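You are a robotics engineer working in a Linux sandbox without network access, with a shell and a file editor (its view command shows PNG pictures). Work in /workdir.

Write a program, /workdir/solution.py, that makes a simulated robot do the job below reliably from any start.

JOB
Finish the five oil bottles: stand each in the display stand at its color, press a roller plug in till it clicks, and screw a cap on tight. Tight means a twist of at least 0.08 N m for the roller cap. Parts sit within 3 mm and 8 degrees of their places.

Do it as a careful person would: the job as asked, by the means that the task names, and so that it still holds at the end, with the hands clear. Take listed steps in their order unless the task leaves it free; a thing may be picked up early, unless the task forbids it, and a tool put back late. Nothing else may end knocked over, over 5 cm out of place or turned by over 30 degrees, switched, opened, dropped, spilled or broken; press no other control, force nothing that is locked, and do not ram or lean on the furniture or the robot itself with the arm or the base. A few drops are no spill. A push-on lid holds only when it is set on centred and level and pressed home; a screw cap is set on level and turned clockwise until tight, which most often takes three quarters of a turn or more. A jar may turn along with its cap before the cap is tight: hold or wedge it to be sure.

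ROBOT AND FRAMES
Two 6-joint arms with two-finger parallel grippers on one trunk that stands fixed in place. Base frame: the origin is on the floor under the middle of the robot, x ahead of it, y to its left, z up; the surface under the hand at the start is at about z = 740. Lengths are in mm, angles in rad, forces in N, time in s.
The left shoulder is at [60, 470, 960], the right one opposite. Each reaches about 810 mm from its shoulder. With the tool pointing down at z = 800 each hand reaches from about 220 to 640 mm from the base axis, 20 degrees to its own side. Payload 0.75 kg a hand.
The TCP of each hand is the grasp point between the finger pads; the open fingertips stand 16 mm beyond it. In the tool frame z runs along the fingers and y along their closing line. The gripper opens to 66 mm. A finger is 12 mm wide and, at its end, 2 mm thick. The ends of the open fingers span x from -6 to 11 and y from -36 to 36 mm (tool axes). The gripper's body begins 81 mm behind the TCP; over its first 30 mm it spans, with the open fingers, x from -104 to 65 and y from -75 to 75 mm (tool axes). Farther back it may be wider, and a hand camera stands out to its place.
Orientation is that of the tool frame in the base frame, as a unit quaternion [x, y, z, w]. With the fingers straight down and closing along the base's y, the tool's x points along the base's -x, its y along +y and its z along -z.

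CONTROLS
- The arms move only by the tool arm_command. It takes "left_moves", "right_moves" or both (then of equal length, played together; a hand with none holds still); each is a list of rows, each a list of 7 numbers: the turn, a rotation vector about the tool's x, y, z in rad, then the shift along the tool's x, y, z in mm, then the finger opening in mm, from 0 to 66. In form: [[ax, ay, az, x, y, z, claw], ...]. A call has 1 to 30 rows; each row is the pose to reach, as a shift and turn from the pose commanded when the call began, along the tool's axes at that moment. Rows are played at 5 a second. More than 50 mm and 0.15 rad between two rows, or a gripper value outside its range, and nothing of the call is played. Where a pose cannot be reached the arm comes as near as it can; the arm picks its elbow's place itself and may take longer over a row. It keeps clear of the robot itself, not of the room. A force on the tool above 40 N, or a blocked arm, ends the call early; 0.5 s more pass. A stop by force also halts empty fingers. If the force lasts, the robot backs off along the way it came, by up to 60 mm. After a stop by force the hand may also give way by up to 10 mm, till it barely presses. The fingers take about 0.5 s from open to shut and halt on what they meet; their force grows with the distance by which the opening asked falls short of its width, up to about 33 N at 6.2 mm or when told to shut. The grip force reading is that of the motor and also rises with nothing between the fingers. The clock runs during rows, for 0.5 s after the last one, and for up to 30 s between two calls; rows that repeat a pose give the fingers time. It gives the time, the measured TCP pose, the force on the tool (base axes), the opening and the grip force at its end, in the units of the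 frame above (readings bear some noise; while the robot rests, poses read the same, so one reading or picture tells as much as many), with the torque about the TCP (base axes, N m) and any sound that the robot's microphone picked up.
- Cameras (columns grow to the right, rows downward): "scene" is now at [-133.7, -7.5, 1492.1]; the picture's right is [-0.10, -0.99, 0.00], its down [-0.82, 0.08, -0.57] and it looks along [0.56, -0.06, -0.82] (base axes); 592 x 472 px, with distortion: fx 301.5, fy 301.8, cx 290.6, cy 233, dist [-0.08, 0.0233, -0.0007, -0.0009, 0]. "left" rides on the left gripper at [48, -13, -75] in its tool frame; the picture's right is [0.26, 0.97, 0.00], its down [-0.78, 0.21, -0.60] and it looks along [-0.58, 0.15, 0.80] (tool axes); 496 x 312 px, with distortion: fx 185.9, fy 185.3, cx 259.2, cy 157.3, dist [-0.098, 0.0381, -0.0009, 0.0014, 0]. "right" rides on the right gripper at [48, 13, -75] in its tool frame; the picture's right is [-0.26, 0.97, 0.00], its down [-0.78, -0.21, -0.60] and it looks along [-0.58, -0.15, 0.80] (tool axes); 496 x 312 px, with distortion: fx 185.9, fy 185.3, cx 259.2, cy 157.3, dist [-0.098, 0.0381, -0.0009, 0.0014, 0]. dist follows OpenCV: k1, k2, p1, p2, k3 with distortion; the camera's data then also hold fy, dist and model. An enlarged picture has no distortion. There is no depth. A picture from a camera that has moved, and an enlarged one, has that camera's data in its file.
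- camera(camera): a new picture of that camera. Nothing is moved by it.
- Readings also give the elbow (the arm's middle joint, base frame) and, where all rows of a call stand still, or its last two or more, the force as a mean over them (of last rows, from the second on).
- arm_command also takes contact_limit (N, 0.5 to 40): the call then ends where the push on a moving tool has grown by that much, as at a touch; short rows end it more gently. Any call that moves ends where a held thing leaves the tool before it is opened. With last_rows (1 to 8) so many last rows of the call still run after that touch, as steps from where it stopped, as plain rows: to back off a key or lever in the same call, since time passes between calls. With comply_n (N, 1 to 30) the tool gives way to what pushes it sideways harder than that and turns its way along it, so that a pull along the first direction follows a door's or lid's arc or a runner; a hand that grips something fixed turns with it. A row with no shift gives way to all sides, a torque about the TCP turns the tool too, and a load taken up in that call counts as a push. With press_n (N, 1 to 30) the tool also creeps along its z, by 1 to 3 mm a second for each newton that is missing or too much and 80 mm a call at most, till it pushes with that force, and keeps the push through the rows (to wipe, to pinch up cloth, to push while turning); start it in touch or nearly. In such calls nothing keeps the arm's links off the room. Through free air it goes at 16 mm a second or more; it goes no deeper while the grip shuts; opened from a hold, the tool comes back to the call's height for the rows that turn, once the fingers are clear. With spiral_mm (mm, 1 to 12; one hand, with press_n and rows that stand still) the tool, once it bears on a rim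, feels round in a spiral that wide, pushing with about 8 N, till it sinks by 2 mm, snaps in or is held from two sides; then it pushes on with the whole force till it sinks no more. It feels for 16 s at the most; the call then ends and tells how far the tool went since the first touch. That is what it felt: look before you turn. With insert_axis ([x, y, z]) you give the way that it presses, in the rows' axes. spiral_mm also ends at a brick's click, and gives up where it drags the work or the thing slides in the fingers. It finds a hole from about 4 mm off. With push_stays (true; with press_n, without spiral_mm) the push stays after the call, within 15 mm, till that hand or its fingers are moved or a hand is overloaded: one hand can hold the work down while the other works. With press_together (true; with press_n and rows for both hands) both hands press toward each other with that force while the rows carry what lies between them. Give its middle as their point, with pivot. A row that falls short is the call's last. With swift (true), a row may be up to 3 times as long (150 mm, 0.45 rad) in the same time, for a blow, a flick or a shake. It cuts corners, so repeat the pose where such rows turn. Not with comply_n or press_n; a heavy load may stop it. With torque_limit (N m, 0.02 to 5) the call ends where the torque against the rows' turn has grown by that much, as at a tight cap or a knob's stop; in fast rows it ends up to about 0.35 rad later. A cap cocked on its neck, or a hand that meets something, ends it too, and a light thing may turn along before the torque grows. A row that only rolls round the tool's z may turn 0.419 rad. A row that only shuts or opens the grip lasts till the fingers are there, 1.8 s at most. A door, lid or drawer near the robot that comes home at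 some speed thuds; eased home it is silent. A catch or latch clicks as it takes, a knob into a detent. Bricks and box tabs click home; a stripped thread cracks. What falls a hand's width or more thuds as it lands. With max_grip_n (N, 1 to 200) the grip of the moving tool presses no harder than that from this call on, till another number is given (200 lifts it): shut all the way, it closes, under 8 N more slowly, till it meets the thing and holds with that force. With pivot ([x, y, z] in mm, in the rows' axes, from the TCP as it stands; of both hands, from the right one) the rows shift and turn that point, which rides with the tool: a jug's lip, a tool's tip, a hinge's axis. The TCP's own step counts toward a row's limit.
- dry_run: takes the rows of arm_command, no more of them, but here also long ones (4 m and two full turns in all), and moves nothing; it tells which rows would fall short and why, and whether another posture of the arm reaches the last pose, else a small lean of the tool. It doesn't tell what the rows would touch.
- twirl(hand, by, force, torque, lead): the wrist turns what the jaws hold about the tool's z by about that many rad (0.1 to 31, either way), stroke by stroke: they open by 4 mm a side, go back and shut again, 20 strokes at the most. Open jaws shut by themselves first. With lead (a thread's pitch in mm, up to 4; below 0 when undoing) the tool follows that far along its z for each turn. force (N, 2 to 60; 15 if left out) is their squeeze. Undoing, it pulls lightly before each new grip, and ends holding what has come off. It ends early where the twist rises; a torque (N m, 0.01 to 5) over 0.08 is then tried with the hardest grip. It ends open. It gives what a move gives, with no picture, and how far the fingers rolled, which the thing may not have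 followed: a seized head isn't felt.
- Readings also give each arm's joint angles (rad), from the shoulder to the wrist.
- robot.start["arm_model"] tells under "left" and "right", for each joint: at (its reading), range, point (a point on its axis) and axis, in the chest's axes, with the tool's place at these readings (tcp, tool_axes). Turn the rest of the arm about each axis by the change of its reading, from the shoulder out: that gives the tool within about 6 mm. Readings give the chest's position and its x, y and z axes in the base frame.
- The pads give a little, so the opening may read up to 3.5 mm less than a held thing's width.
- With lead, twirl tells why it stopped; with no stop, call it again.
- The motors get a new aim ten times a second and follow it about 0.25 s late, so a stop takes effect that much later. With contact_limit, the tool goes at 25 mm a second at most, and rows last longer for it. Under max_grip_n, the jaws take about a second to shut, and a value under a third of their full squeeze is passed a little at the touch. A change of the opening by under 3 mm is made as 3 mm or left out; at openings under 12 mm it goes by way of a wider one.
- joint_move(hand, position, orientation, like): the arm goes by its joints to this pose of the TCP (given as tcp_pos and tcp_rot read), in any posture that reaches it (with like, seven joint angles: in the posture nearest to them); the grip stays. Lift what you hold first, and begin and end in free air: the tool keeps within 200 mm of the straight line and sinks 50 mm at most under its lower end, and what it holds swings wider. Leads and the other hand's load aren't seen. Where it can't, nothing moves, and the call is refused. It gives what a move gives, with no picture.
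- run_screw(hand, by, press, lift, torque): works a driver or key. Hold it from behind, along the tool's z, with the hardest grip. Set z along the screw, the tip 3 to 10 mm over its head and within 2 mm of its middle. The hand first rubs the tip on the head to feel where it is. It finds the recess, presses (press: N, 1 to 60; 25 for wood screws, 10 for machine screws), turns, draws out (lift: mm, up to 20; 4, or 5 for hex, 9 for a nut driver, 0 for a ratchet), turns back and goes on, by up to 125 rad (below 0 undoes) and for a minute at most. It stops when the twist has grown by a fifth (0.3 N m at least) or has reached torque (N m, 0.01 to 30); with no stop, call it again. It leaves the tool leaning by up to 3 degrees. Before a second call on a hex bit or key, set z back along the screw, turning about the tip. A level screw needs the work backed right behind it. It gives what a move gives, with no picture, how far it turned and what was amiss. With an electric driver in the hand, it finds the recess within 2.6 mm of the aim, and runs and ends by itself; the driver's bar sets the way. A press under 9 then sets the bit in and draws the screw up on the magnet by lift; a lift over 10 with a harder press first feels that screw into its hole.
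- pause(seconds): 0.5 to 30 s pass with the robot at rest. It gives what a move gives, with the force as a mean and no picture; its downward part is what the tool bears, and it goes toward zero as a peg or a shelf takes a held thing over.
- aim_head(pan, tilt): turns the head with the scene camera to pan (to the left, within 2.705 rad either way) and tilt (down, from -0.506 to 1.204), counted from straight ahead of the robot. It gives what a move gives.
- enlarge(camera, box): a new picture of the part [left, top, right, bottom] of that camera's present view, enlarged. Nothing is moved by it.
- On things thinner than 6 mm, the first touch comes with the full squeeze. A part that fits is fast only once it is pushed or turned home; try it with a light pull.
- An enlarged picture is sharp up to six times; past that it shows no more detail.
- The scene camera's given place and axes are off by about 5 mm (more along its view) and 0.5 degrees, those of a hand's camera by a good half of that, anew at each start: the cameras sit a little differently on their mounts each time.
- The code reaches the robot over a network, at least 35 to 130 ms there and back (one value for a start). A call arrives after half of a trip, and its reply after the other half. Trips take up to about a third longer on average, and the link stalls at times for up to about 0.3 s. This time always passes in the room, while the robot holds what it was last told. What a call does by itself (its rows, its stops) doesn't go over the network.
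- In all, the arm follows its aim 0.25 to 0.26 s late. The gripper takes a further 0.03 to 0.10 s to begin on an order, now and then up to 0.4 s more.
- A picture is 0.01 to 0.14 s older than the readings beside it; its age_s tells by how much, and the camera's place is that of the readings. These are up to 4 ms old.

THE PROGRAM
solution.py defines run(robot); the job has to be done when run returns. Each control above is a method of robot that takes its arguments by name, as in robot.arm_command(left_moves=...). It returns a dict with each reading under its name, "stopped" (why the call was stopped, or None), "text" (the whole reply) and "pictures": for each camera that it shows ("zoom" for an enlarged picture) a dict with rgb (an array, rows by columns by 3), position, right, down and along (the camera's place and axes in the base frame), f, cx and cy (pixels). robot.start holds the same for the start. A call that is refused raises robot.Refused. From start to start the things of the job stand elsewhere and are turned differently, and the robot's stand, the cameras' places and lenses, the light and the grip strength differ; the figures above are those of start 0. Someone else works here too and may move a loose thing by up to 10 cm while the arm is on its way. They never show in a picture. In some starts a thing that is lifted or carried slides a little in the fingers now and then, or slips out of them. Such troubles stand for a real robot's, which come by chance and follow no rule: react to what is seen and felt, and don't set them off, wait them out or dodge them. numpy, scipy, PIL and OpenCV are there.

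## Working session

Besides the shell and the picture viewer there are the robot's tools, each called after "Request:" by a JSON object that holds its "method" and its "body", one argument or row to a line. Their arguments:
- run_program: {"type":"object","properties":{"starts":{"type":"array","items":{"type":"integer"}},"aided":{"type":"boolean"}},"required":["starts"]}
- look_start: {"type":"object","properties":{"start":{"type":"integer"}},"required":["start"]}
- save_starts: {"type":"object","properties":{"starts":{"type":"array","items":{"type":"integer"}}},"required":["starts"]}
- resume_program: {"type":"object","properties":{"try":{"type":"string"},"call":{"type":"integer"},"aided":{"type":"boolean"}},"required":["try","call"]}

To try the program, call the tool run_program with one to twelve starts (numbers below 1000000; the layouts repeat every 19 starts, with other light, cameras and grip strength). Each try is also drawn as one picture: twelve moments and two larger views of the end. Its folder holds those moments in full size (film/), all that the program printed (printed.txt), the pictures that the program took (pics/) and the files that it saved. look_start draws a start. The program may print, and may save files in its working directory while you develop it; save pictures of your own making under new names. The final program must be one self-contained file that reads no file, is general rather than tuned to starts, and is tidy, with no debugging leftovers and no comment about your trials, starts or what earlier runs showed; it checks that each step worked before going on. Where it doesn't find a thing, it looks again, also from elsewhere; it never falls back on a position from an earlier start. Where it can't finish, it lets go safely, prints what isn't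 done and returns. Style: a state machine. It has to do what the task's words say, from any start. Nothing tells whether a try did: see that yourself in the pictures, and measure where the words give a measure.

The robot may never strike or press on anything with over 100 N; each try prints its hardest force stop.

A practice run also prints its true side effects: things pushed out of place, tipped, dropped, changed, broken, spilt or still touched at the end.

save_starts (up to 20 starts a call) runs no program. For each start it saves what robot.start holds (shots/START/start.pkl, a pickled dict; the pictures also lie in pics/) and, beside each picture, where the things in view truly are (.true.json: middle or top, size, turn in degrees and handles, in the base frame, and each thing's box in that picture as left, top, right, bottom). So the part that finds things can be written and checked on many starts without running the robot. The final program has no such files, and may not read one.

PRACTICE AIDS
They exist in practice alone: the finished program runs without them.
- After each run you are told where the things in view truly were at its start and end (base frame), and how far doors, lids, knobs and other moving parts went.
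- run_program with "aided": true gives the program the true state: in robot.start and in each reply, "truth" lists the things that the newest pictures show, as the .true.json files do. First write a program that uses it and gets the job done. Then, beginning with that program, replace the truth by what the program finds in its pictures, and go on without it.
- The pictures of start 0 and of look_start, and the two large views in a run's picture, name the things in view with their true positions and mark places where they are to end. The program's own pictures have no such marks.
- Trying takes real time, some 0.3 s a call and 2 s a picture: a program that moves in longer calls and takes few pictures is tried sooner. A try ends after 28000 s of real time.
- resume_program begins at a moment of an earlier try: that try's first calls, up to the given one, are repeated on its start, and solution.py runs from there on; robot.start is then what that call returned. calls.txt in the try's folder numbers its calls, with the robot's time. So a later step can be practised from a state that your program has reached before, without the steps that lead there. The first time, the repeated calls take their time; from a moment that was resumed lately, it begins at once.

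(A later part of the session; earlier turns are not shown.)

View /workdir/pics/show.png

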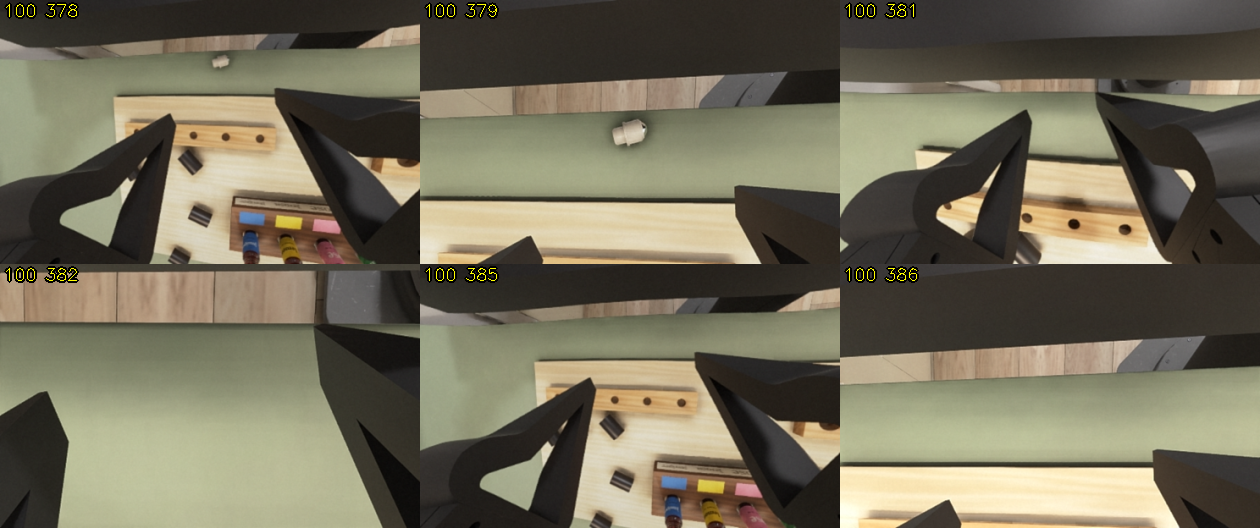

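```bash
cd /workdir && ls && wc -l src/*.py && cat build.sh && cat src/10_base.py src/20_kin.py src/30_view.py
```

```text
__pycache__
build.sh
build_exp.sh
dev
dump.py
mont.py
old
pics
runs
shots
show.sh
solution.py
src
start0
sum.sh
tp.sh
tr.sh
  109 src/10_base.py
   67 src/20_kin.py
  130 src/30_view.py
  178 src/40_board.py
  139 src/45_things.py
  178 src/47_find.py
  146 src/48_world.py
  341 src/50_arm.py
  135 src/60_plan.py
  382 src/70_job.py
 1805 total
#!/bin/bash
# build.sh [final | "python line appended to the traced build"]
cd /workdir
if [ "$1" = final ]; then cat src/*.py > solution.py; else cat src/*.py dev/trace.py > solution.py; echo "$1" >> solution.py; fi
python3 -m py_compile solution.py && wc -l solution.py
"""Finish five roller bottles: stand them at their colours, plug them, cap them.

Lengths are in mm, angles in rad, poses are 4 x 4 matrices in the base frame.
"""
from collections import namedtuple
from contextlib import suppress

import cv2
import numpy as np
from scipy.linalg import block_diag
from scipy.spatial.transform import Rotation

UP = np.array([0.0, 0.0, 1.0])
DEG = np.pi / 180
inv = np.linalg.inv
norm = np.linalg.norm


# ---------------------------------------------------------------- geometry

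def pose(rotation=None, position=None):
    out = np.eye(4)
    if rotation is not None:
        out[:3, :3] = rotation
    if position is not None:
        out[:3, 3] = position
    return out


def to_pose(twist):
    return pose(tilt(twist[:3]), twist[3:6])


def to_twist(frame):
    return np.r_[Rotation.from_matrix(frame[:3, :3]).as_rotvec(), frame[:3, 3]]


def shifted(frame, shift):
    out = frame.copy()
    out[..., :3, 3] += shift
    return out


def apply(frame, points):
    return np.asarray(points, float) @ frame[:3, :3].T + frame[:3, 3]


def unit(vector):
    return vector / np.maximum(norm(vector, axis=-1, keepdims=True), 1e-9)


def turn(axis, angle):
    """Rotation matrices about the coordinate axis 0, 1 or 2."""
    angle = np.asarray(angle, float)
    i, j = (axis + 1) % 3, (axis + 2) % 3
    out = np.zeros(angle.shape + (3, 3))
    out[..., axis, axis] = 1
    out[..., i, i] = out[..., j, j] = np.cos(angle)
    out[..., j, i] = np.sin(angle)
    out[..., i, j] = -np.sin(angle)
    return out


def about(point, rotation):
    """The motion that turns about a point."""
    return pose(rotation, point - rotation @ point)


def tilt(vector):
    return Rotation.from_rotvec(vector).as_matrix()


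def facing(heading, lean):
    """The tool's orientation with the fingers raised from straight down toward a heading."""
    return turn(2, heading) @ turn(1, np.pi - lean)


def bearing(vector):
    return np.arctan2(vector[1], vector[0])


def planar(x, y, yaw, height=0.0):
    return pose(turn(2, yaw), [x, y, height])


def grid(*axes):
    return np.stack(np.meshgrid(*axes, indexing="ij"), -1).reshape(-1, len(axes))


def stages(start, end, length, angle):
    """Evenly spaced poses after start up to end, at most so far apart."""
    twist = to_twist(inv(start) @ end)
    count = int(max(norm(twist[3:]) / length, norm(twist[:3]) / angle)) + 1
    return [start @ to_pose(twist * (k + 1) / count) for k in range(count)]


def jacobian(function, x, steps):
    value = function(x)
    columns = [(function(x + step * axis) - value) / step for step, axis in zip(steps, np.eye(len(x)))]
    return value, np.stack(columns, -1)


def ramp(values, low, high):
    return np.clip((values - low) / (high - low), 0, 1).astype(np.float32)


def penalty(values, easy, hard):
    """A cost that sets in at the easy value and has grown to one at the hard value."""
    return np.maximum((values - easy) / (hard - easy), 0) ** 3
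# -------------------------------------------------------------- kinematics

class Kinematics:
    """Waist, shoulder, elbow and a spherical wrist."""

    UPPER_ARM = np.array([60.0, 0.0, 300.0])
    FOREARM = 300.0
    HAND = 199.5

    def __init__(self, model, chest):
        self.shoulder = np.add(chest, model["point"][1])
        self.sense = np.sign(model["axis"][0][2])
        self.low, self.high = np.delete(np.array(model["range"]), 2, 0).T

    def chain(self, q):
        """The tool's pose, and a point and the axis of each joint."""
        waist = turn(2, self.sense * q[0])
        upper = waist @ turn(1, q[1])
        fore = upper @ turn(1, q[2])
        rolled = fore @ turn(2, self.sense * q[3])
        tool = rolled @ turn(1, q[4]) @ turn(2, self.sense * q[5])
        elbow = self.shoulder + upper @ self.UPPER_ARM
        wrist = elbow + fore[:, 2] * self.FOREARM
        points = np.array([self.shoulder, self.shoulder, elbow, wrist, wrist, wrist])
        axes = np.array([UP * self.sense, waist[:, 1], waist[:, 1],
                         fore[:, 2] * self.sense, rolled[:, 1], tool[:, 2] * self.sense])
        return pose(tool, wrist + tool[:, 2] * self.HAND), points, axes

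    def forward(self, q):
        return self.chain(q)[0]

    def levers(self, q, point):
        """Joint torques in N m for each newton of a force at the point."""
        _, points, axes = self.chain(q)
        return np.cross(axes, point - points) / 1000

    def weight(self, q):
        """Joint torques in N m from the arm's own weight."""
        tool, points, axes = self.chain(q)
        links = ((1, 8.8, 0.3 * points[1] + 0.7 * points[2]), (2, 6.9, (points[2] + points[3]) / 2),
                 (5, 8.8, points[3] + 90 * tool[:3, 2]))
        return sum(-load * np.cross(axes, centre - points)[:, 2] * (np.arange(6) <= last)
                   for last, load, centre in links) / 1000

    def solve(self, frames):
        """The joint angles for each pose, with the wrist bent down, and the reach left over."""
        wrist = frames[..., :3, 3] - self.HAND * frames[..., :3, 2] - self.shoulder
        upper, span = norm(self.UPPER_ARM), norm(wrist, axis=-1)
        bend = np.arccos(np.clip((span ** 2 - upper ** 2 - self.FOREARM ** 2) / (2 * upper * self.FOREARM), -1, 1))
        crank = np.arctan2(self.UPPER_ARM[0], self.UPPER_ARM[2])
        waist = np.arctan2(wrist[..., 1], wrist[..., 0])
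        shoulder = (np.arccos(wrist[..., 2] / span) - crank
                    - np.arctan2(self.FOREARM * np.sin(bend), upper + self.FOREARM * np.cos(bend)))
        elbow = bend + crank
        rest = np.swapaxes(turn(2, waist) @ turn(1, shoulder + elbow), -1, -2) @ frames[..., :3, :3]
        roll = np.arctan2(rest[..., 1, 2], rest[..., 0, 2])
        pitch = np.arccos(np.clip(rest[..., 2, 2], -1, 1))
        spin = np.arctan2(rest[..., 2, 1], -rest[..., 2, 0])
        q = np.stack([self.sense * waist, shoulder, elbow, self.sense * roll, pitch, self.sense * spin], -1)
        return q, upper + self.FOREARM - span

    def strain(self, q, reach):
        """The cost of postures near full stretch, a straight wrist or the end of a joint's range."""
        slack = np.minimum(q - self.low, self.high - q).min(-1)
        cost = (penalty(reach, 50, 16) + penalty(slack, 0.25, 0.08) + penalty(q[..., 2], 2.5, 2.8)
                + penalty(abs(q[..., 3]), 1.4, 1.9) + penalty(q[..., 4], 0.55, 0.3))
        return np.where((reach > 8) & (slack > 0.03) & (q[..., 4] > 0.2), cost, np.inf)
# ---------------------------------------------------------------- pictures

Fit = namedtuple("Fit", "values information matches share")


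class View:
    """A picture with its lens and the camera's pose."""

    def __init__(self, picture):
        self.image = np.asarray(picture["rgb"], np.float32)
        self.size = np.array(self.image.shape[1::-1])
        self.focal = np.array([picture["f"], picture.get("fy", picture["f"])])
        self.middle = np.array([picture["cx"], picture["cy"]])
        self.dist = picture.get("dist")
        u, _, vt = np.linalg.svd(np.array([picture["right"], picture["down"], picture["along"]]).T)
        self.given = pose(u @ vt, picture["position"])
        self.pose = self.given
        self.hidden = np.zeros(self.image.shape[:2], np.uint8)

    def lens(self, local):
        depth = np.maximum(local[..., 2], 1e-3)
        x, y = local[..., 0] / depth, local[..., 1] / depth
        if self.dist is not None:
            k1, k2, p1, p2, k3 = self.dist
            r2 = np.minimum(x * x + y * y, 4.0)
            gain = 1 + r2 * (k1 + r2 * (k2 + r2 * k3))
            x, y = np.clip(x, -20, 20), np.clip(y, -20, 20)
            x, y = (x * gain + 2 * p1 * x * y + p2 * (r2 + 2 * x * x),
                    y * gain + 2 * p2 * x * y + p1 * (r2 + 2 * y * y))
        return np.stack([x, y], -1) * self.focal + self.middle

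    def project(self, points):
        return self.lens(apply(inv(self.pose), points))

    def on_plane(self, pixels, height):
        """Where the rays of these pixels meet a level plane."""
        flat = (np.asarray(pixels, float) - self.middle) / self.focal
        if self.dist is not None:
            flat = cv2.undistortPoints(flat.reshape(-1, 1, 2), np.eye(3), np.array(self.dist, float)).reshape(flat.shape)
        rays = np.concatenate([flat, np.ones(flat.shape[:-1] + (1,))], -1) @ self.pose[:3, :3].T
        return self.pose[:3, 3] + rays * (height - self.pose[2, 3]) / np.minimum(rays[..., 2:], -0.01)

    def lookup(self, table, pixels):
        index = np.clip(np.rint(pixels), 0, self.size - 1).astype(int)
        return table[index[..., 1], index[..., 0]]

    def shows(self, pixels, border=3):
        inside = ((pixels > border) & (pixels < self.size - 1 - border)).all(-1)
        return inside & (self.lookup(self.hidden, pixels) == 0)

    def hide(self, points, margin):
        """Mark what lies behind a convex body as not to be seen."""
        local = apply(inv(self.pose), points)
        local = local[local[:, 2] > 5]
        if len(local) > 2:
            hull = cv2.convexHull(np.clip(self.lens(local), -9000, 9000).astype(np.int32))
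            cv2.fillConvexPoly(self.hidden, hull, 1)
            cv2.polylines(self.hidden, [hull], True, 1, max(1, int(2 * margin)))

    def sample(self, pixels, image=None):
        grid = np.asarray(pixels, np.float32)
        return cv2.remap(self.image if image is None else image, grid[..., 0], grid[..., 1],
                         cv2.INTER_CUBIC, borderMode=cv2.BORDER_REPLICATE)

    def scale(self, point):
        """Pixels for each mm at a point."""
        return self.focal[0] / max(apply(inv(self.pose), point)[2], 20)

    def grain(self, blur, floor=0.012):
        """Direction of the edge at each pixel as a doubled angle, fading out for faint edges."""
        smooth = np.log(cv2.GaussianBlur(self.image, (0, 0), blur) + 25)
        gx, gy = cv2.Sobel(smooth, -1, 1, 0) / 8, cv2.Sobel(smooth, -1, 0, 1) / 8
        xx, yy, xy = (gx * gx).sum(2), (gy * gy).sum(2), (gx * gy).sum(2)
        field = np.dstack([xx - yy, 2 * xy]) / (xx + yy + floor ** 2)[..., None]
        field[self.hidden > 0] = field[[0, -1]] = field[:, [0, -1]] = 0
        return field

    def trace(self, points, tangents):
        """Pixels and picture normals of edges that are given in the camera's frame."""
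        pixels = self.lens(points)
        along = unit(self.lens(points + 0.2 * tangents) - pixels)
        return pixels, np.stack([along[..., 1], -along[..., 0]], -1)

    def edges(self, pixels, normals, reach):
        """Offset along each normal to the clearest edge nearby, and its contrast."""
        steps = np.arange(-np.ceil(reach) - 1, np.ceil(reach) + 1.01, 0.5)
        grid = pixels[:, None] + steps[None, :, None] * normals[:, None]
        sideways = normals[:, None, ::-1] * [1, -1]
        profile = sum(self.sample(grid + k * sideways) for k in (-1, 0, 1)) / 3
        slope = norm(profile[:, 2:] - profile[:, :-2], axis=2)
        peak = (slope[:, 1:-1] >= slope[:, 2:]) & (slope[:, 1:-1] > slope[:, :-2])
        score = np.where(peak, slope[:, 1:-1], 0) * np.exp(-0.5 * (steps[2:-2] / reach) ** 2)
        best, rows = score.argmax(1), np.arange(len(score))
        a, b, c = slope[rows, best], slope[rows, best + 1], slope[rows, best + 2]
        return steps[best + 2] + np.clip(0.25 * (a - c) / np.minimum(a - 2 * b + c, -1e-6), -0.5, 0.5), score.max(1)

    def match(self, outline, spread, reaches, faint=9, start=0.0):
        """Fit a model's edges to the picture's, searching ever less far.

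        outline(x) gives, for the model's parameters x, the normals of the edge points that show and a
        function from parameters to their pixels; spread is the covariance of x about zero.
        """
        x, prior = start + np.zeros(len(spread)), inv(spread)
        for reach in reaches:
            normals, place = outline(x)
            if len(normals) < 12:
                return Fit(0 * x, 0 * prior, 0, 0.0)
            offsets, contrast = self.edges(place(x), normals, reach)
            found, scale = place(x) + offsets[:, None] * normals, reach / 6

            def miss(values):
                return ((place(values) - found) * normals).sum(1)

            for power in (1, 1, 2, 2):
                error, slope = jacobian(miss, x, 1e-3 * np.sqrt(np.diag(spread)))
                weight = (contrast > faint) / (1 + (error / scale) ** 2) ** power / (5 * scale ** 2)
                information = slope.T @ (slope * weight[:, None])
                x = x - np.linalg.solve(information + prior, slope.T @ (weight * error) + prior @ x)
        matches = int(((abs(miss(x)) < 0.3 * reach) & (contrast > faint)).sum())
        return Fit(x, information, matches, matches / len(normals))


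def doubled(normals):
    return np.stack([normals[..., 0] ** 2 - normals[..., 1] ** 2, 2 * normals.prod(-1)], -1)


def fill(image, pixels, value):
    """Paint the convex hull of some pixels."""
    if len(pixels) > 2:
        cv2.fillConvexPoly(image, cv2.convexHull(np.clip(16 * pixels, -1e5, 1e5).astype(np.int32)), value, shift=4)
```

```bash
cd /workdir && cat src/70_job.py | head -520
```

```text
# ------------------------------------------------------- the state machine

class Job:
    """Each state is a method that does one step, checks it and returns the next state."""

    TRIES = 14              # moves for one part of one place
    SETBACKS = 30
    PRESSES = (3, 6, 9, 12, 15, 18, 21)
    PITCH = 3.0

    def __init__(self, robot):
        self.robot, self.head = robot, Head(robot)
        self.arms = [Arm(robot, "left"), Arm(robot, "right")]
        self.world = self.bench = self.planner = self.move = self.place = self.goal = self.way = None
        self.searches = self.setbacks = self.reviews = 0

    def run(self):
        state = self.prepare
        while state:
            try:
                state = state()
            except (Trouble, self.robot.Refused) as trouble:
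                print(f"{state.__name__}: {trouble}")
                self.setbacks += 1
                self.arm.snags.append(self.arm.tool)
                state = self.recover if self.world and self.setbacks < self.SETBACKS else self.finish

    # ---- getting to know the bench

    def prepare(self):
        for arm in self.arms:
            arm.park()
        self.bench = self.head.find_bench()
        if not self.bench:
            raise Trouble("the board with the stand is not to be seen")
        self.world = World(self.bench, patch_colours(self.head.picture(self.bench.holes()[2], 280), self.bench))
        self.planner = Planner(self.world, self.arms)
        return self.calibrate

    def calibrate(self):
        """Let each hand see the board from several postures."""
        for arm in self.arms:
            self.use(arm)
            side = arm.kin.sense
            for x, y, z, heading, lean, roll in CALIBRATION_POSES:
                rotation = facing(side * heading * DEG, lean * DEG) @ turn(2, side * roll * DEG)
                arm.travel(arm.reachable(self.bench.board @ pose(rotation, [x, side * y, z])), 40)
                arm.locate(self.bench)
        return self.survey

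    def survey(self):
        """Look over the whole table with the head's camera."""
        self.use(None)
        self.head.follow(self.bench)
        for spot in apply(self.bench.board, grid((-130, 90), (345, 115, -115, -345), [10])):
            self.world.observe(self.head.picture(spot, 290), spot)
        return self.choose

    def search(self):
        """Look with the hands, first where the head cannot see."""
        side = 1 if NEEDS[self.place.stage] is BOTTLE else -1
        for spot in apply(self.bench.board, grid((-150, -10, 130), side * np.array([210, 350, 70, -70, -210, -350]), [0])):
            arm = self.use(min(self.arms, key=lambda arm: norm(spot - arm.kin.shoulder)))
            stand_off = [max(spot[0], ROBOT_PLATE.high[0] + 70), spot[1] - 50 * arm.kin.sense, 0]
            arm.travel(arm.reachable(pose(facing(arm.kin.sense * np.pi / 2, 0), stand_off)), WIDE_OPEN)
            self.look(spot)
            if self.world.suited(self.place):
                break
        return self.choose

    # ---- fetching a part

    def choose(self):
        """Decide what comes next: all bottles, then all plugs, then all caps."""
        places = [place for place in self.world.places if place.stage < TIGHT and place.tries[NEEDS[place.stage]] < self.TRIES]
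        if not places:
            return self.review
        part = NEEDS[min(place.stage for place in places)]
        places = sorted((place for place in places if NEEDS[place.stage] is part), key=self.planner.remoteness, reverse=True)
        self.place = places[0]
        if self.place.stage in (PLUG_SET, CAP_SET):
            self.place.tries[part] += 1
            return self.press_home if part is PLUG else self.screw
        pairs = [(thing, place) for place in places[:5 if part is BOTTLE else 1] for thing in self.world.suited(place)]
        self.move = self.planner.move(pairs, self.arm) if pairs else None
        if self.move and self.move.cost < TOO_COSTLY:
            self.place, self.searches = self.move.place, 0
            self.place.tries[part] += 1
            return self.approach
        self.searches += 1
        if self.searches > 2:
            print(f"no {part.name} within reach is left for place {self.place.index + 1}")
            self.place.tries[part], self.searches = self.TRIES, 0
            return self.choose
        return self.survey if self.searches == 1 else self.search

    def approach(self):
        """Look at the part from close above: it may have been moved."""
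        thing, arm = self.move.thing, self.use(self.move.take.arm)
        above = arm.raised(self.move.take.frame)
        back = above[:3, 2] / above[2, 2] * (above - self.move.take.frame)[2, 3] * [1, 1, 0]
        arm.travel(arm.reachable(shifted(above, back / max(norm(back) / 90, 1))), WIDE_OPEN)
        self.look(thing.centre)
        if thing not in self.world.loose:
            self.world.observe(arm.picture(thing.centre, 260), thing.centre)
            return self.choose
        for end in (1, -1):
            if thing.shape is CAP and thing.heading < 0.25:
                aside = thing.centre + 70 * end * thing.axis * np.sign(thing.axis @ (arm.kin.shoulder - thing.centre))
                arm.travel(arm.reachable(pose(facing(bearing(end * (thing.centre - aside)), 0), aside)))
                self.look(thing.centre)
        if thing not in self.world.suited(self.place):
            return self.choose
        self.move = self.planner.move([(thing, self.place)], arm)
        return self.grasp if self.move.take.arm is arm and self.move.cost < TOO_COSTLY else self.choose

    def grasp(self):
        arm, thing, (_, _, frame, opening) = self.arm, self.move.thing, self.move.take
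        grip = inv(thing.frame) @ frame
        arm.travel(shifted(frame, 42 * UP), opening + 6)
        arm.locate(self.bench)
        if self.world.measure(arm.picture(thing.centre, thing.shape.length + 35), thing) < 0.42:
            self.world.doubt(thing)
            return self.approach
        frame = thing.frame @ grip
        arm.line(shifted(frame, 14 * UP), 50, opening)
        arm.settle(shifted(frame, 14 * UP), 1.5)
        arm.line(frame, 25)
        arm.settle(frame, 1.0, 2)
        arm.squeeze = LIGHT_SQUEEZE if abs(grip[2, 1]) > 0.7 else FULL_SQUEEZE
        arm.shut()
        if not thing.shape.width - 3.5 < arm.opening < opening - 1.5:
            self.world.doubt(thing)
            raise Trouble(f"the fingers missed the {thing.shape.name}")
        self.world.loose.remove(thing)
        arm.load = Thing(thing.shape, between_pads(inv(arm.tool) @ thing.frame))
        arm.rise()
        return self.carry

    def carry(self):
        """See how the part sits in the fingers and bring it over its goal."""
        arm, part = self.arm, self.arm.load.shape
        self.goal = self.move.shelf or self.world.seated(self.place, part)
        if self.goal.upright:
            self.check_load()
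        self.goal, self.way = self.planner.put(arm, [self.goal])
        if self.way.cost > TOO_COSTLY:
            raise Trouble(f"the {part.name} sits badly in the fingers")
        if self.move.shelf:
            return self.shelve
        arm.travel(shifted(self.way.frame, (part.rim - part.seat + 12) * UP))
        return self.insert

    def shelve(self):
        """Lay the part on a free spot, where it can be gripped anew."""
        self.set_down(12)
        return self.choose

    def insert(self):
        """Line the part up with its seat by sight and lower it; where it lands on the rim, try a little aside."""
        arm, part = self.arm, self.arm.load.shape
        depth = part.rim - part.seat
        for ahead, aside in INSERT_OFFSETS:
            self.check_load()
            frame = self.fitted(self.seat() + turn(2, bearing(arm.tool[:3, 2])) @ [ahead, aside, 0])
            over, entered = shifted(frame, (depth + 5) * UP), shifted(frame, (depth - 8) * (part is BOTTLE) * UP)
            arm.line(over, 20)
            arm.settle(over, 1.2, 2)
            if (arm.tool - over)[2, 3] > 6:
                break
            arm.line(entered, 15)
            if (arm.tool - entered)[2, 3] < 5.5 and (part is not PLUG or self.press_in(frame[2, 3] + 1.6)):
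                if part is BOTTLE:
                    arm.line(shifted(arm.tool, (frame - arm.tool)[2, 3] * UP), 20)
                self.release()
                return self.check
            arm.line(shifted(over, 7 * UP), 30)
        raise Trouble(f"the {part.name} would not go in")

    # ---- finishing a part

    def check(self):
        self.inspect(self.place)
        return self.choose

    def press_home(self):
        """Grip a plug that has not clicked, which also rights it, and press harder."""
        frame = self.come_to(PLUG, [0])[0]
        self.arm.settle(frame, 1.2, 2)
        self.arm.shut()
        self.place.clicked = self.arm.press(self.PRESSES[1:] + (24, 27))
        self.release()
        return self.check

    def screw(self):
        """Run the cap down its thread stroke by stroke, pressing so that the bottle stays still."""
        if self.place.gap > 0.9:
            arc = self.come_to(CAP, range(3, 23))
            self.strokes(arc, arc, -6 * UP, spare=0)
            return self.check
        return self.tighten

    def tighten(self):
        """Cant the bottle so that it wedges in its hole, where it holds about twice the twist needed, and turn until it slips."""
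        place, arc = self.place, self.come_to(CAP, range(3, 6))
        aside = arc[len(arc) // 2][:3, 1] * self.arm.kin.sense
        hinge = np.cross(UP, aside) * DEG
        foot, head = self.world.bottle(place).at(np.array([BOTTLE.rim / 2, CAPPED.length - 7]))
        cants = [about(foot, tilt(7 * share * hinge)) @ about(head, tilt(5 * share * hinge)) for share in np.linspace(0, 1, 5)]
        path = [cant @ arc[0] for cant in cants] + [cants[-1] @ frame for frame in arc] + [cant @ arc[-1] for cant in cants[::-1]]
        self.strokes(arc, path, -11 * UP + 2 * aside, spare=0.8)
        place.wedged = True
        return self.check

    # ---- ending

    def review(self):
        """Look at every place once more."""
        before = [place.stage for place in self.world.places]
        for place in self.world.places:
            self.inspect(place)
        self.reviews += 1
        return self.finish if before == [place.stage for place in self.world.places] or self.reviews > 2 else self.choose

    def recover(self):
        """Get the hand free, putting down what it still holds, and look again."""
        arm = self.arm
        arm.adrift = True
        if arm.holds():
            arm.rise()
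            self.goal, self.way = self.planner.put(arm, self.planner.shelves(arm.load.shape))
            self.set_down(37)
            self.move.thing.heading = 0.0
        arm.load = None
        arm.rise(min(max(arm.claw, arm.opening + 8), WIDE_OPEN))
        self.use(None)
        self.head.follow(self.bench)
        if self.place:
            self.inspect(self.place)
        return self.survey

    def finish(self):
        for arm in self.arms:
            try:
                if arm.holds():
                    arm.line(shifted(arm.tool, -self.bench.above_floor(arm.load_points()).min() * UP), 20)
                    arm.load = None
                    arm.rise(arm.opening + 10)
                arm.park()
            except (Trouble, self.robot.Refused) as trouble:
                print(f"finish: {trouble}")
        left = [f"place {place.index + 1} {LEFT_TO_DO[place.stage]}" for place in self.world.places
                if place.stage < TIGHT] if self.world else ["nothing was begun"]
        print("Not done: " + "; ".join(left) if left else "All five bottles stand at their colours, plugged and capped.")

    # ---- steps that the states share

    def use(self, arm):
        """Only one arm at a time is over the table."""
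        for other in self.arms:
            if other is not arm:
                other.park()
        self.arm = arm or self.arm
        return arm

    def look(self, spot):
        self.arm.locate(self.bench)
        self.world.observe(self.arm.picture(spot, 170), spot)

    def inspect(self, place):
        """Look at a place from the front and note how far it has got."""
        hole = self.bench.holes()[place.index]
        arm = self.use(min(self.arms, key=lambda arm: norm(hole - arm.kin.shoulder) - 200 * (arm is self.arm)))
        heading = np.clip(bearing(hole - arm.kin.shoulder), -25 * DEG, 25 * DEG)
        arm.travel(arm.reachable(pose(facing(heading, 30 * DEG), hole - 40 * turn(2, heading)[:, 0])), WIDE_OPEN)
        if not arm.locate(self.bench):
            raise Trouble("the stand is not where it was")
        self.world.examine(arm.picture(hole + 52 * UP, 85), place)

    def check_load(self):
        arm, load = self.arm, self.arm.load
        if arm.opening < load.shape.width - 4.5:
            raise Trouble(f"the {load.shape.name} has slipped")
        view = arm.picture(apply(arm.tool, load.centre), load.shape.length + 14)
        spread = (0.7, 1 + load.shape.length / 25, 1.5, 0.6, 1.5, 0.01)
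        frame, fit = refine(view, self.bench, load.shape, arm.tool @ load.frame, spread)
        if fit.share < 0.4:
            raise Trouble(f"the {load.shape.name} does not sit in the fingers as expected")
        if load.shape is PLUG:      # too small for the picture to tell its distance
            sight = unit(frame[:3, 3] - view.pose[:3, 3])
            frame = shifted(frame, -0.75 * sight * (sight @ apply(frame - arm.tool @ load.frame, PLUG.hold * UP)))
        load.frame = inv(arm.tool) @ frame

    def seat(self):
        """Where the held part's lower end belongs, as this hand sees it."""
        arm, part = self.arm, self.arm.load.shape
        arm.locate(self.bench)
        if part is BOTTLE:
            return self.bench.holes()[self.place.index]
        bottle = self.world.bottle(self.place)
        view = arm.picture_past_load(bottle.at(part.rim - 14), 50)
        bottle.frame, fit = refine(view, self.bench, bottle.shape, bottle.frame, (0.5, 0.5, 1.2, 1.2, 0.8, 0.01))
        if fit.share < 0.38:
            raise Trouble("the bottle is not where it was")
        return bottle.at(part.seat)

    def press_in(self, ceiling):
        """Press the held plug; whether it has at least gone into the neck."""
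        self.place.clicked = self.arm.press(self.PRESSES, ceiling)
        return self.place.clicked or self.arm.tool[2, 3] < ceiling

    def fitted(self, seat):
        """The tool pose nearest to the present one in which the held part stands upright on a point."""
        held = self.arm.tool @ self.arm.load.frame
        return shifted(about(held[:3, 3], tilt(np.cross(held[:3, 2], UP))) @ self.arm.tool, seat - held[:3, 3])

    def set_down(self, start):
        """Lower the held part onto its goal from a height, no farther than until it bears."""
        self.arm.travel(shifted(self.way.frame, start * UP))
        for height in np.arange(start, -1, -12.5)[1:]:
            self.arm.line(shifted(self.way.frame, height * UP), 20)
            if (self.arm.tool - self.way.frame)[2, 3] > height + 6:
                break
        self.release()
        self.move.thing.frame = self.goal.frame
        self.world.loose.append(self.move.thing)

    def release(self):
        self.arm.load = None
        self.arm.rise(self.way.opening)

    def topmost(self, part):
        """The plug or cap on the present place's bottle, on its way home."""
        bottle, gap = self.world.bottle(self.place), 3.2 if part is PLUG else self.place.gap / 2
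        return Thing(part, pose(None, bottle.at(bottle.shape.length - part.length + gap)))

    def come_to(self, part, steps):
        """Bring the open fingers round the topmost part; gives the tool poses that go clockwise round it from there."""
        before = self.topmost(part)
        self.way, angle = self.planner.sweep(before, steps, self.arm)
        if self.way.cost > TOO_COSTLY:
            raise Trouble(f"no hand can get at the {part.name}")
        arm = self.use(self.way.arm)
        arm.squeeze = FULL_SQUEEZE
        arm.travel(shifted(self.way.frame, 25 * UP), self.way.opening)
        arm.locate(self.bench)
        after, grip = self.topmost(part), inv(before.frame) @ self.way.frame
        arm.line(after.frame @ grip, 30)
        return [after.frame @ pose(turn(2, -step)) @ grip for step in np.linspace(0, angle, int(angle / 0.12) + 3)]

    def strokes(self, arc, path, force, spare):
        """Turn the cap along a path, going back along the arc with open fingers, as often as its gap calls for."""
        arm = self.arm
        gain = (len(arc) - 1) * norm(to_twist(inv(arc[0]) @ arc[1])[:3]) - 0.12
        for stroke in range(int((max(self.place.gap, 0) / self.PITCH * 2 * np.pi + spare) / gain) + 1):
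            if stroke:
                arm.follow(arc[::-1], self.way.opening)
            arm.settle(arc[0], 1.5, 2)
            arm.twist(path, force)
            if arm.opening < CAP.width - 4.5:
                raise Trouble("the fingers lost the cap")
        self.release()


CALIBRATION_POSES = ((-70, -120, 180, 0, 0, 0), (-70, -120, 150, 0, 0, 70), (-60, -100, 150, 0, 0, -70), (-80, -60, 150, 20, 20, 0),
                     (-90, -60, 150, 70, 25, 0), (-100, -200, 140, 60, 15, 0), (-60, -40, 130, 40, 35, 0))
INSERT_OFFSETS = ((-0.3, 0), (-1.5, 0), (0, 0), (-2.7, 0), (1.2, 0), (-1, 1.3), (-1, -1.3), (-3.8, 0))


def between_pads(frame):
    """A thing's pose in the tool frame once the pads have shut on its sides and centred it."""
    if abs(frame[1, 2]) > 0.7:
        return frame
    axis, across = unit(frame[:3, 2] * [1, 0, 1]), np.array([0.0, 1.0, 0.0])
    return pose(np.c_[np.cross(across, axis), across, axis], frame[:3, 3] * [1, 0, 1])


def run(robot):
    Job(robot).run()
```

```bash
cd /workdir && cat src/50_arm.py
```

```text
# ----------------------------------------------------------- head and arms

SAFE_HEIGHT = 862.0
WIDE_OPEN = 66.0
FULL_SQUEEZE, LIGHT_SQUEEZE = 200, 10
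# The hand in the tool frame: height, back, front and thickness of a finger, and boxes round the rest.
FINGER_SECTIONS = np.array([(16.0, -3, 8, 2), (10, -5, 10, 4.2), (4, -7, 12.5, 6.3), (-4, -9.5, 15.5, 9.2),
                            (-14, -13, 19, 13), (-26, -17, 24, 17), (-40, -21, 29, 22), (-62, -29, 27, 27)])
FINGER = np.concatenate([grid(np.linspace(back, front, 4), (0, thick), [z]) for z, back, front, thick in FINGER_SECTIONS])
FINGERTIP = np.array([2.5, 0, 16])
HAND = np.concatenate([Box(low, high).points(step) for low, high, step in (
    ((-32, -75, -105), (20, 75, -80), 26), ((-112, -25, -142), (-55, 25, -97), 46), ((41, -25, -97), (65, 25, -73), 26),
    ((-35, -33, -150), (33, 33, -140), 70), ((-45, -45, -245), (45, 45, -160), 90))])


def finger_points(opening):
    return (FINGER + [0, opening / 2, 0]) * np.array([[[1, 1, 1]], [[1, -1, 1]]])


class Trouble(Exception):
    """A step did not work; the state machine decides how to go on."""


class Camera:
    def __init__(self, robot, name):
        self.robot, self.name = robot, name
        self.latest = self.whole()

    def whole(self):
        self.latest = View(self.robot.camera(camera=self.name)["pictures"][self.name])
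        return self.latest

    def enlarged(self, point, span):
        """A picture that is span mm high at a point of the camera's frame."""
        size = self.latest.size
        half = size / 2 * np.clip(span * self.latest.focal[1] / max(point[2], 20) / size[1], 1 / 6, 0.99)
        middle = np.clip(self.latest.lens(point), half, size - half)
        box = np.round(np.r_[middle - half, middle + half]).tolist()
        return View(self.robot.enlarge(camera=self.name, box=box)["pictures"]["zoom"])


class Head:
    """The scene camera, with its error measured against the board."""

    SPREAD = np.diag([0.01] * 3 + [5.0] * 3) ** 2
    GAZES = (None, (0, 0.95), (-0.5, 0.95), (0.5, 0.95), (0, 0.7))

    def __init__(self, robot):
        self.robot, self.camera = robot, Camera(robot, "scene")
        self.error = np.eye(4)

    def find_bench(self):
        for gaze in self.GAZES:
            if gaze:
                self.robot.aim_head(pan=gaze[0], tilt=gaze[1])
            view = self.camera.whole()
            bench = Bench.find(view)
            if bench:
                fit = bench.fit(view, view.pose, self.SPREAD, (4, 3, 2, 2))
                self.error = to_pose(fit.values)
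                return bench
        return None

    def follow(self, bench):
        bench.follow(self.picture(bench.board[:3, 3], 560))

    def picture(self, point, span):
        view = self.camera.enlarged(apply(inv(self.camera.latest.given @ self.error), point), span)
        view.pose = view.given @ self.error
        return view


class Calibration:
    """Where a hand truly is, learnt from its camera's views of the board.

    The unknowns are six joint offsets, the camera's seat on the hand, the shoulder's
    place and how far each joint bends under weight. What the newest view leaves over
    is put down to play in the joints and holds until the arm next travels.
    """

    SPREAD = np.r_[np.array([1.5, 1.5, 1.5, 3, 3, 3]) * DEG, [0.3 * DEG] * 3, [2.0] * 3, [8.0] * 3,
                   np.array([0.01, 0.08, 0.25, 0.5, 0.5, 0.01]) * DEG]
    PLAY = np.array([0.08, 0.05, 0.07, 0.25, 0.15, 0.2]) * DEG
    STEPS = SPREAD * 1e-3

    def __init__(self, kinematics, mount):
        self.kin, self.nominal_mount = kinematics, mount
        self.values, self.spread = np.zeros(len(self.SPREAD)), np.diag(self.SPREAD ** 2)
        self.play = np.zeros(6)
        self.sightings = []

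    def mount(self, values=None):
        return self.nominal_mount @ to_pose((self.values if values is None else values)[6:12])

    def tool(self, q, values=None, play=None):
        values = self.values if values is None else values
        play = self.play if play is None else play
        return shifted(self.kin.forward(q + values[:6] + values[15:] * self.kin.weight(q) + play), values[12:15])

    def joints(self, frame):
        """The joint readings at which the tool truly has this pose."""
        rough, _ = self.postures(frame)
        return rough - self.values[15:] * self.kin.weight(rough) - self.play

    def postures(self, frames):
        """Rough joint readings for many poses, and the reach left over."""
        q, reach = self.kin.solve(shifted(frames, -self.values[12:15]))
        return q - self.values[:6], reach

    def linearise(self, q, camera):
        def miss(x):
            return to_twist(inv(camera) @ self.tool(q, x[6:], x[:6]) @ self.mount(x[6:]))

        error, slope = jacobian(miss, np.r_[np.zeros(6), self.values], np.r_[[1e-5] * 6, self.STEPS])
        return error, slope[:, 6:], slope[:, :6] * self.PLAY

    def camera_spread(self, q):
        _, slope, play = self.linearise(q, self.tool(q) @ self.mount())
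        return slope @ self.spread @ slope.T + play @ play.T + np.diag([0.001 ** 2] * 3 + [0.2 ** 2] * 3)

    def learn(self, q, camera, information):
        noise = inv(information + np.diag([1.0] * 3 + [1e-4] * 3)) + np.diag([0.0007 ** 2] * 3 + [0.12 ** 2] * 3)
        self.sightings.append({"q": q, "camera": camera, "noise": noise})
        for _ in range(4):
            normal, pull = np.diag(self.SPREAD ** -2.0), self.values / self.SPREAD ** 2
            for seen in self.sightings:
                if "at" not in seen or abs(self.values - seen["at"])[:6].max() > 0.2 * DEG:
                    seen["at"], seen["model"] = self.values, self.linearise(seen["q"], seen["camera"])
                error, slope, play = seen["model"]
                error = error + slope @ (self.values - seen["at"])
                weight = inv(seen["noise"] + play @ play.T)
                trust = 1 / (1 + error @ weight @ error / 20) if "used" in seen else 1.0
                seen["used"] = True
                normal, pull = normal + trust * slope.T @ weight @ slope, pull + trust * slope.T @ weight @ error
            self.values, self.spread = self.values - np.linalg.solve(normal, pull), inv(normal)
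        error, _, play = self.linearise(q, camera)
        self.play = -self.PLAY * (play.T @ np.linalg.solve(noise + play @ play.T, error))


class Arm:
    """One arm, moved by true poses, with its joints' friction and softness allowed for."""

    # A joint rests anywhere between a low and a high lag behind its command (rad, and rad for each N m of weight).
    LOW_LAG = np.array([[-2.5, -3.4, 2.2, -2.8, -2.5, -3.0], [0, 1.15, -1.36, 11, 7, 0]]) / 1000
    HIGH_LAG = np.array([[2.5, 10.8, 3.4, 2.8, 3.0, 3.0], [0, 4.21, 3.16, 11, 7, 0]]) / 1000
    SAG = np.array([0, 2.55, 1.2, 11, 7, 0]) / 1000
    STIFFNESS = np.array([170.0, 200, 400, 75, 140, 20])

    def __init__(self, robot, side):
        self.robot, self.side, self.camera = robot, side, Camera(robot, side)
        self.kin = Kinematics(robot.start["arm_model"][side], robot.start["chest position"])
        self.read(robot.start)
        self.commanded, self.claw = self.reading, float(np.clip(self.opening, 0, WIDE_OPEN))
        self.cal = Calibration(self.kin, inv(self.reading) @ self.camera.latest.given)
        self.load = None        # the held thing, with its frame in the tool frame
        self.squeeze = FULL_SQUEEZE
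        self.clicked = False    # whether a click was heard since the fingers last shut
        self.snags = []         # tool poses at which something went wrong
        self.parked = False
        self.adrift = True      # whether the commanded pose is only roughly known

    def read(self, reply):
        side = self.side
        self.reading = pose(Rotation.from_quat(reply[side + "_tcp_rot"]).as_matrix(), reply[side + "_tcp_pos"])
        self.q = self.polish(np.delete(reply[side + "_joint angles"], 2), self.reading)
        self.opening = reply[side + "_opening"]

    def polish(self, q, reading):
        """Joint angles near q that agree with the finer pose reading."""
        frame, points, axes = self.kin.chain(q)
        slope = np.c_[axes * 100, np.cross(axes, frame[:3, 3] - points)].T
        error = np.r_[100 * to_twist(reading @ inv(frame))[:3], reading[:3, 3] - frame[:3, 3]]
        return q + np.linalg.solve(slope.T @ slope + 900 * np.eye(6), slope.T @ error)

    @property
    def tool(self):
        return self.cal.tool(self.q)

    def holds(self):
        return self.load is not None and self.claw == 0 and self.opening > 5

    def load_points(self):
        return apply(self.tool @ self.load.frame, self.load.shape.skin)

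    def rest(self, q):
        """The command under which the joints stay at q."""
        return q - self.SAG * self.kin.weight(q)

    def lead(self, q, heading):
        """The command that draws each joint to q from the side given by its heading (-1 to 1)."""
        heading, rest = np.clip(heading, -1, 1), self.rest(q)
        fixed, weighted = np.where(heading > 0, self.LOW_LAG, self.HIGH_LAG)
        return rest + abs(heading) * (q - fixed - weighted * self.kin.weight(q) - rest)

    def push(self, q, force, heading=0.0):
        """The command under which the tool, at q, pushes with a force."""
        torque = self.kin.levers(q + self.cal.values[:6], self.cal.tool(q)[:3, 3]) @ force
        return self.lead(q, heading + torque) + torque / self.STIFFNESS

    def play(self, aims, claw=None):
        """Set the fingers, then play joint commands as rows."""
        path = [self.commanded] * (1 if claw in (None, self.claw) else 4)
        self.claw = self.claw if claw is None else float(claw)
        self.parked = False
        for aim in aims:
            path.extend(stages(path[-1], self.kin.forward(aim), 45, 0.145))
        for first in range(1, len(path), 30):
            frames = path[first:first + 30]
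            rows = [[*to_twist(inv(self.commanded) @ frame).tolist(), self.claw] for frame in frames]
            self.note(self.robot.arm_command(max_grip_n=self.squeeze, **{self.side + "_moves": rows}), frames[-1])

    def note(self, reply, commanded):
        self.read(reply)
        self.commanded = commanded
        self.clicked |= any(sound in reply["text"] for sound in ("snap", "click"))
        if reply["stopped"] or "out of reach" in reply["text"]:
            self.commanded, self.adrift = self.reading, True
            raise Trouble(f"the {self.side} arm {reply['stopped'] or 'fell short of its aim'}")

    def follow(self, frames, claw=None):
        """Lead the tool through poses, each joint ahead by its friction."""
        path = [self.q] + [self.cal.joints(frame) for frame in frames]
        aims, heading = [], np.zeros(6)
        for before, q in zip(path, path[1:]):
            heading = np.clip(heading + (q - before) / 0.0004, -1, 1)
            aims.append(self.lead(q, heading))
        self.play(aims + aims[-1:] * 2, claw)

    def line(self, frame, speed, claw=None):
        """Go straight to a pose, at a speed in mm a second."""
        self.follow(stages(self.tool, frame, 0.2 * speed, 0.08), claw)

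    def settle(self, frame, within, tries=3):
        for _ in range(tries):
            if norm((self.tool - frame)[:3, 3] * [1, 1, 0.3]) < within:
                return
            goal = self.cal.joints(frame)
            self.play([self.lead(goal, (goal - self.q) / 0.0008)] * 3)

    def raised(self, frame):
        """The pose lifted until the hand and its load clear all that stands on the table."""
        points = [HAND, *finger_points(WIDE_OPEN)] + ([apply(self.load.frame, self.load.shape.skin)] if self.load else [])
        return shifted(frame, UP * max(SAFE_HEIGHT - apply(frame, np.concatenate(points))[:, 2].min(), 0))

    def reachable(self, frame):
        """The raised pose, drawn toward the shoulder until it is within easy reach."""
        frame = self.raised(frame)
        while self.cal.postures(frame)[1] < 25:
            frame = shifted(frame, 5 * unit((self.kin.shoulder - frame[:3, 3]) * [1, 1, 0]))
        return frame

    def plate_room(self, frame, opening):
        """The fingers' distance from the robot's plate as the robot reckons it, by its readings."""
        return ROBOT_PLATE.distance(apply(self.kin.forward(self.cal.joints(frame)), finger_points(opening))).min()

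    def rise(self, claw=None):
        self.line(self.raised(self.tool), 60, claw)

    def travel(self, frame, claw=None):
        """Go up, across by the joints and straight down to a pose."""
        if self.raised(self.tool)[2, 3] > self.tool[2, 3] + 5:
            self.rise()
        if self.adrift:
            self.anchor()
        self.cal.play = np.zeros(6)
        above = self.raised(frame)
        change = self.cal.joints(above) - self.q
        count = int(norm(change * [1.8, 1.6, 1.4, 1, 1, 1]) / 0.12) + 1
        across = [self.raised(self.cal.tool(self.q + change * (k + 1) / count)) for k in range(count)]
        self.follow(across + [above] + stages(above, frame, 14, 0.1), claw)

    def anchor(self):
        """Rows count from the commanded pose, which no reading tells: command a known one where the arm is."""
        aim = self.rest(self.q)
        frame = self.kin.forward(aim)
        self.note(self.robot.joint_move(hand=self.side, position=frame[:3, 3].tolist(), like=np.insert(aim, 2, 0).tolist(),
                                        orientation=Rotation.from_matrix(frame[:3, :3]).as_quat().tolist()), frame)
        self.adrift = False

    def park(self):
        if not self.parked:
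            self.travel(pose(facing(0, 0), [300, -520 * self.kin.sense, 1000]))
            self.parked = True

    def shut(self):
        self.clicked = False
        self.play([], 0)

    def relax(self):
        self.play([self.rest(self.q)] * 2)

    def press(self, forces, ceiling=np.inf):
        """Push straight down, harder each time, until it clicks; give up where the tool stays above a ceiling."""
        start, frame, trim = self.q, self.tool, np.zeros(6)
        with suppress(Trouble):     # a stop by force only ends the pushing
            for force in forces:
                self.play([self.push(start, -force * UP) + trim] * 4)
                if self.clicked or self.tool[2, 3] < frame[2, 3] - 10 or (force >= 12 and self.tool[2, 3] > ceiling):
                    break
                trim += 0.7 * (self.cal.joints(shifted(frame, (self.tool - frame)[2, 3] * UP)) - self.q)
        self.relax()
        return self.clicked

    def twist(self, frames, force):
        """Lead the tool through poses while it pushes with a force."""
        path = np.array([self.cal.joints(frame) for frame in frames])
        aims = [self.push(q, force, step / 0.002) for q, step in zip(path, np.gradient(path, axis=0))]
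        self.play(aims[:1] + aims + aims[-1:] + [self.rest(path[-1])] * 2, claw=0)

    def picture(self, point=None, span=None):
        """A picture from this hand's camera, whole or enlarged about a point, with the best known pose."""
        camera = self.tool @ self.cal.mount()
        view = self.camera.whole() if point is None else self.camera.enlarged(apply(inv(camera), point), span)
        self.q = self.polish(self.q, view.given @ inv(self.cal.nominal_mount))
        view.pose = self.tool @ self.cal.mount()
        for finger in finger_points(self.opening):
            view.hide(apply(self.tool, finger), 0.012 * view.focal[0])
        return view

    def picture_past_load(self, point=None, span=None):
        view = self.picture(point, span)
        if self.load:
            view.hide(self.load_points(), 0.008 * view.focal[0])
        return view

    def locate(self, bench):
        """Measure the hand's pose against the board, and the stand's against both."""
        view = self.picture_past_load()
        spread = self.cal.camera_spread(self.q)
        wobble = np.sqrt(np.trace(spread[:3, :3]))
        unsure = wobble > 0.7 * DEG
        guesses = bench.guesses(view, min(3 * wobble, 11 * DEG), 60) if unsure else [view.pose]
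        guess, fit = max(((guess, bench.fit(view, guess, 4 * spread)) for guess in guesses), key=lambda pair: pair[1].matches)
        if fit.matches < (60 if unsure else 25) or fit.share < 0.5:
            return False
        self.cal.learn(self.q, guess @ to_pose(fit.values), bench.camera_information(fit))
        if not unsure:
            bench.stand = bench.moved_stand(bench.fit(view, self.tool @ self.cal.mount(), 1e-4 * spread).values)
        return True
```

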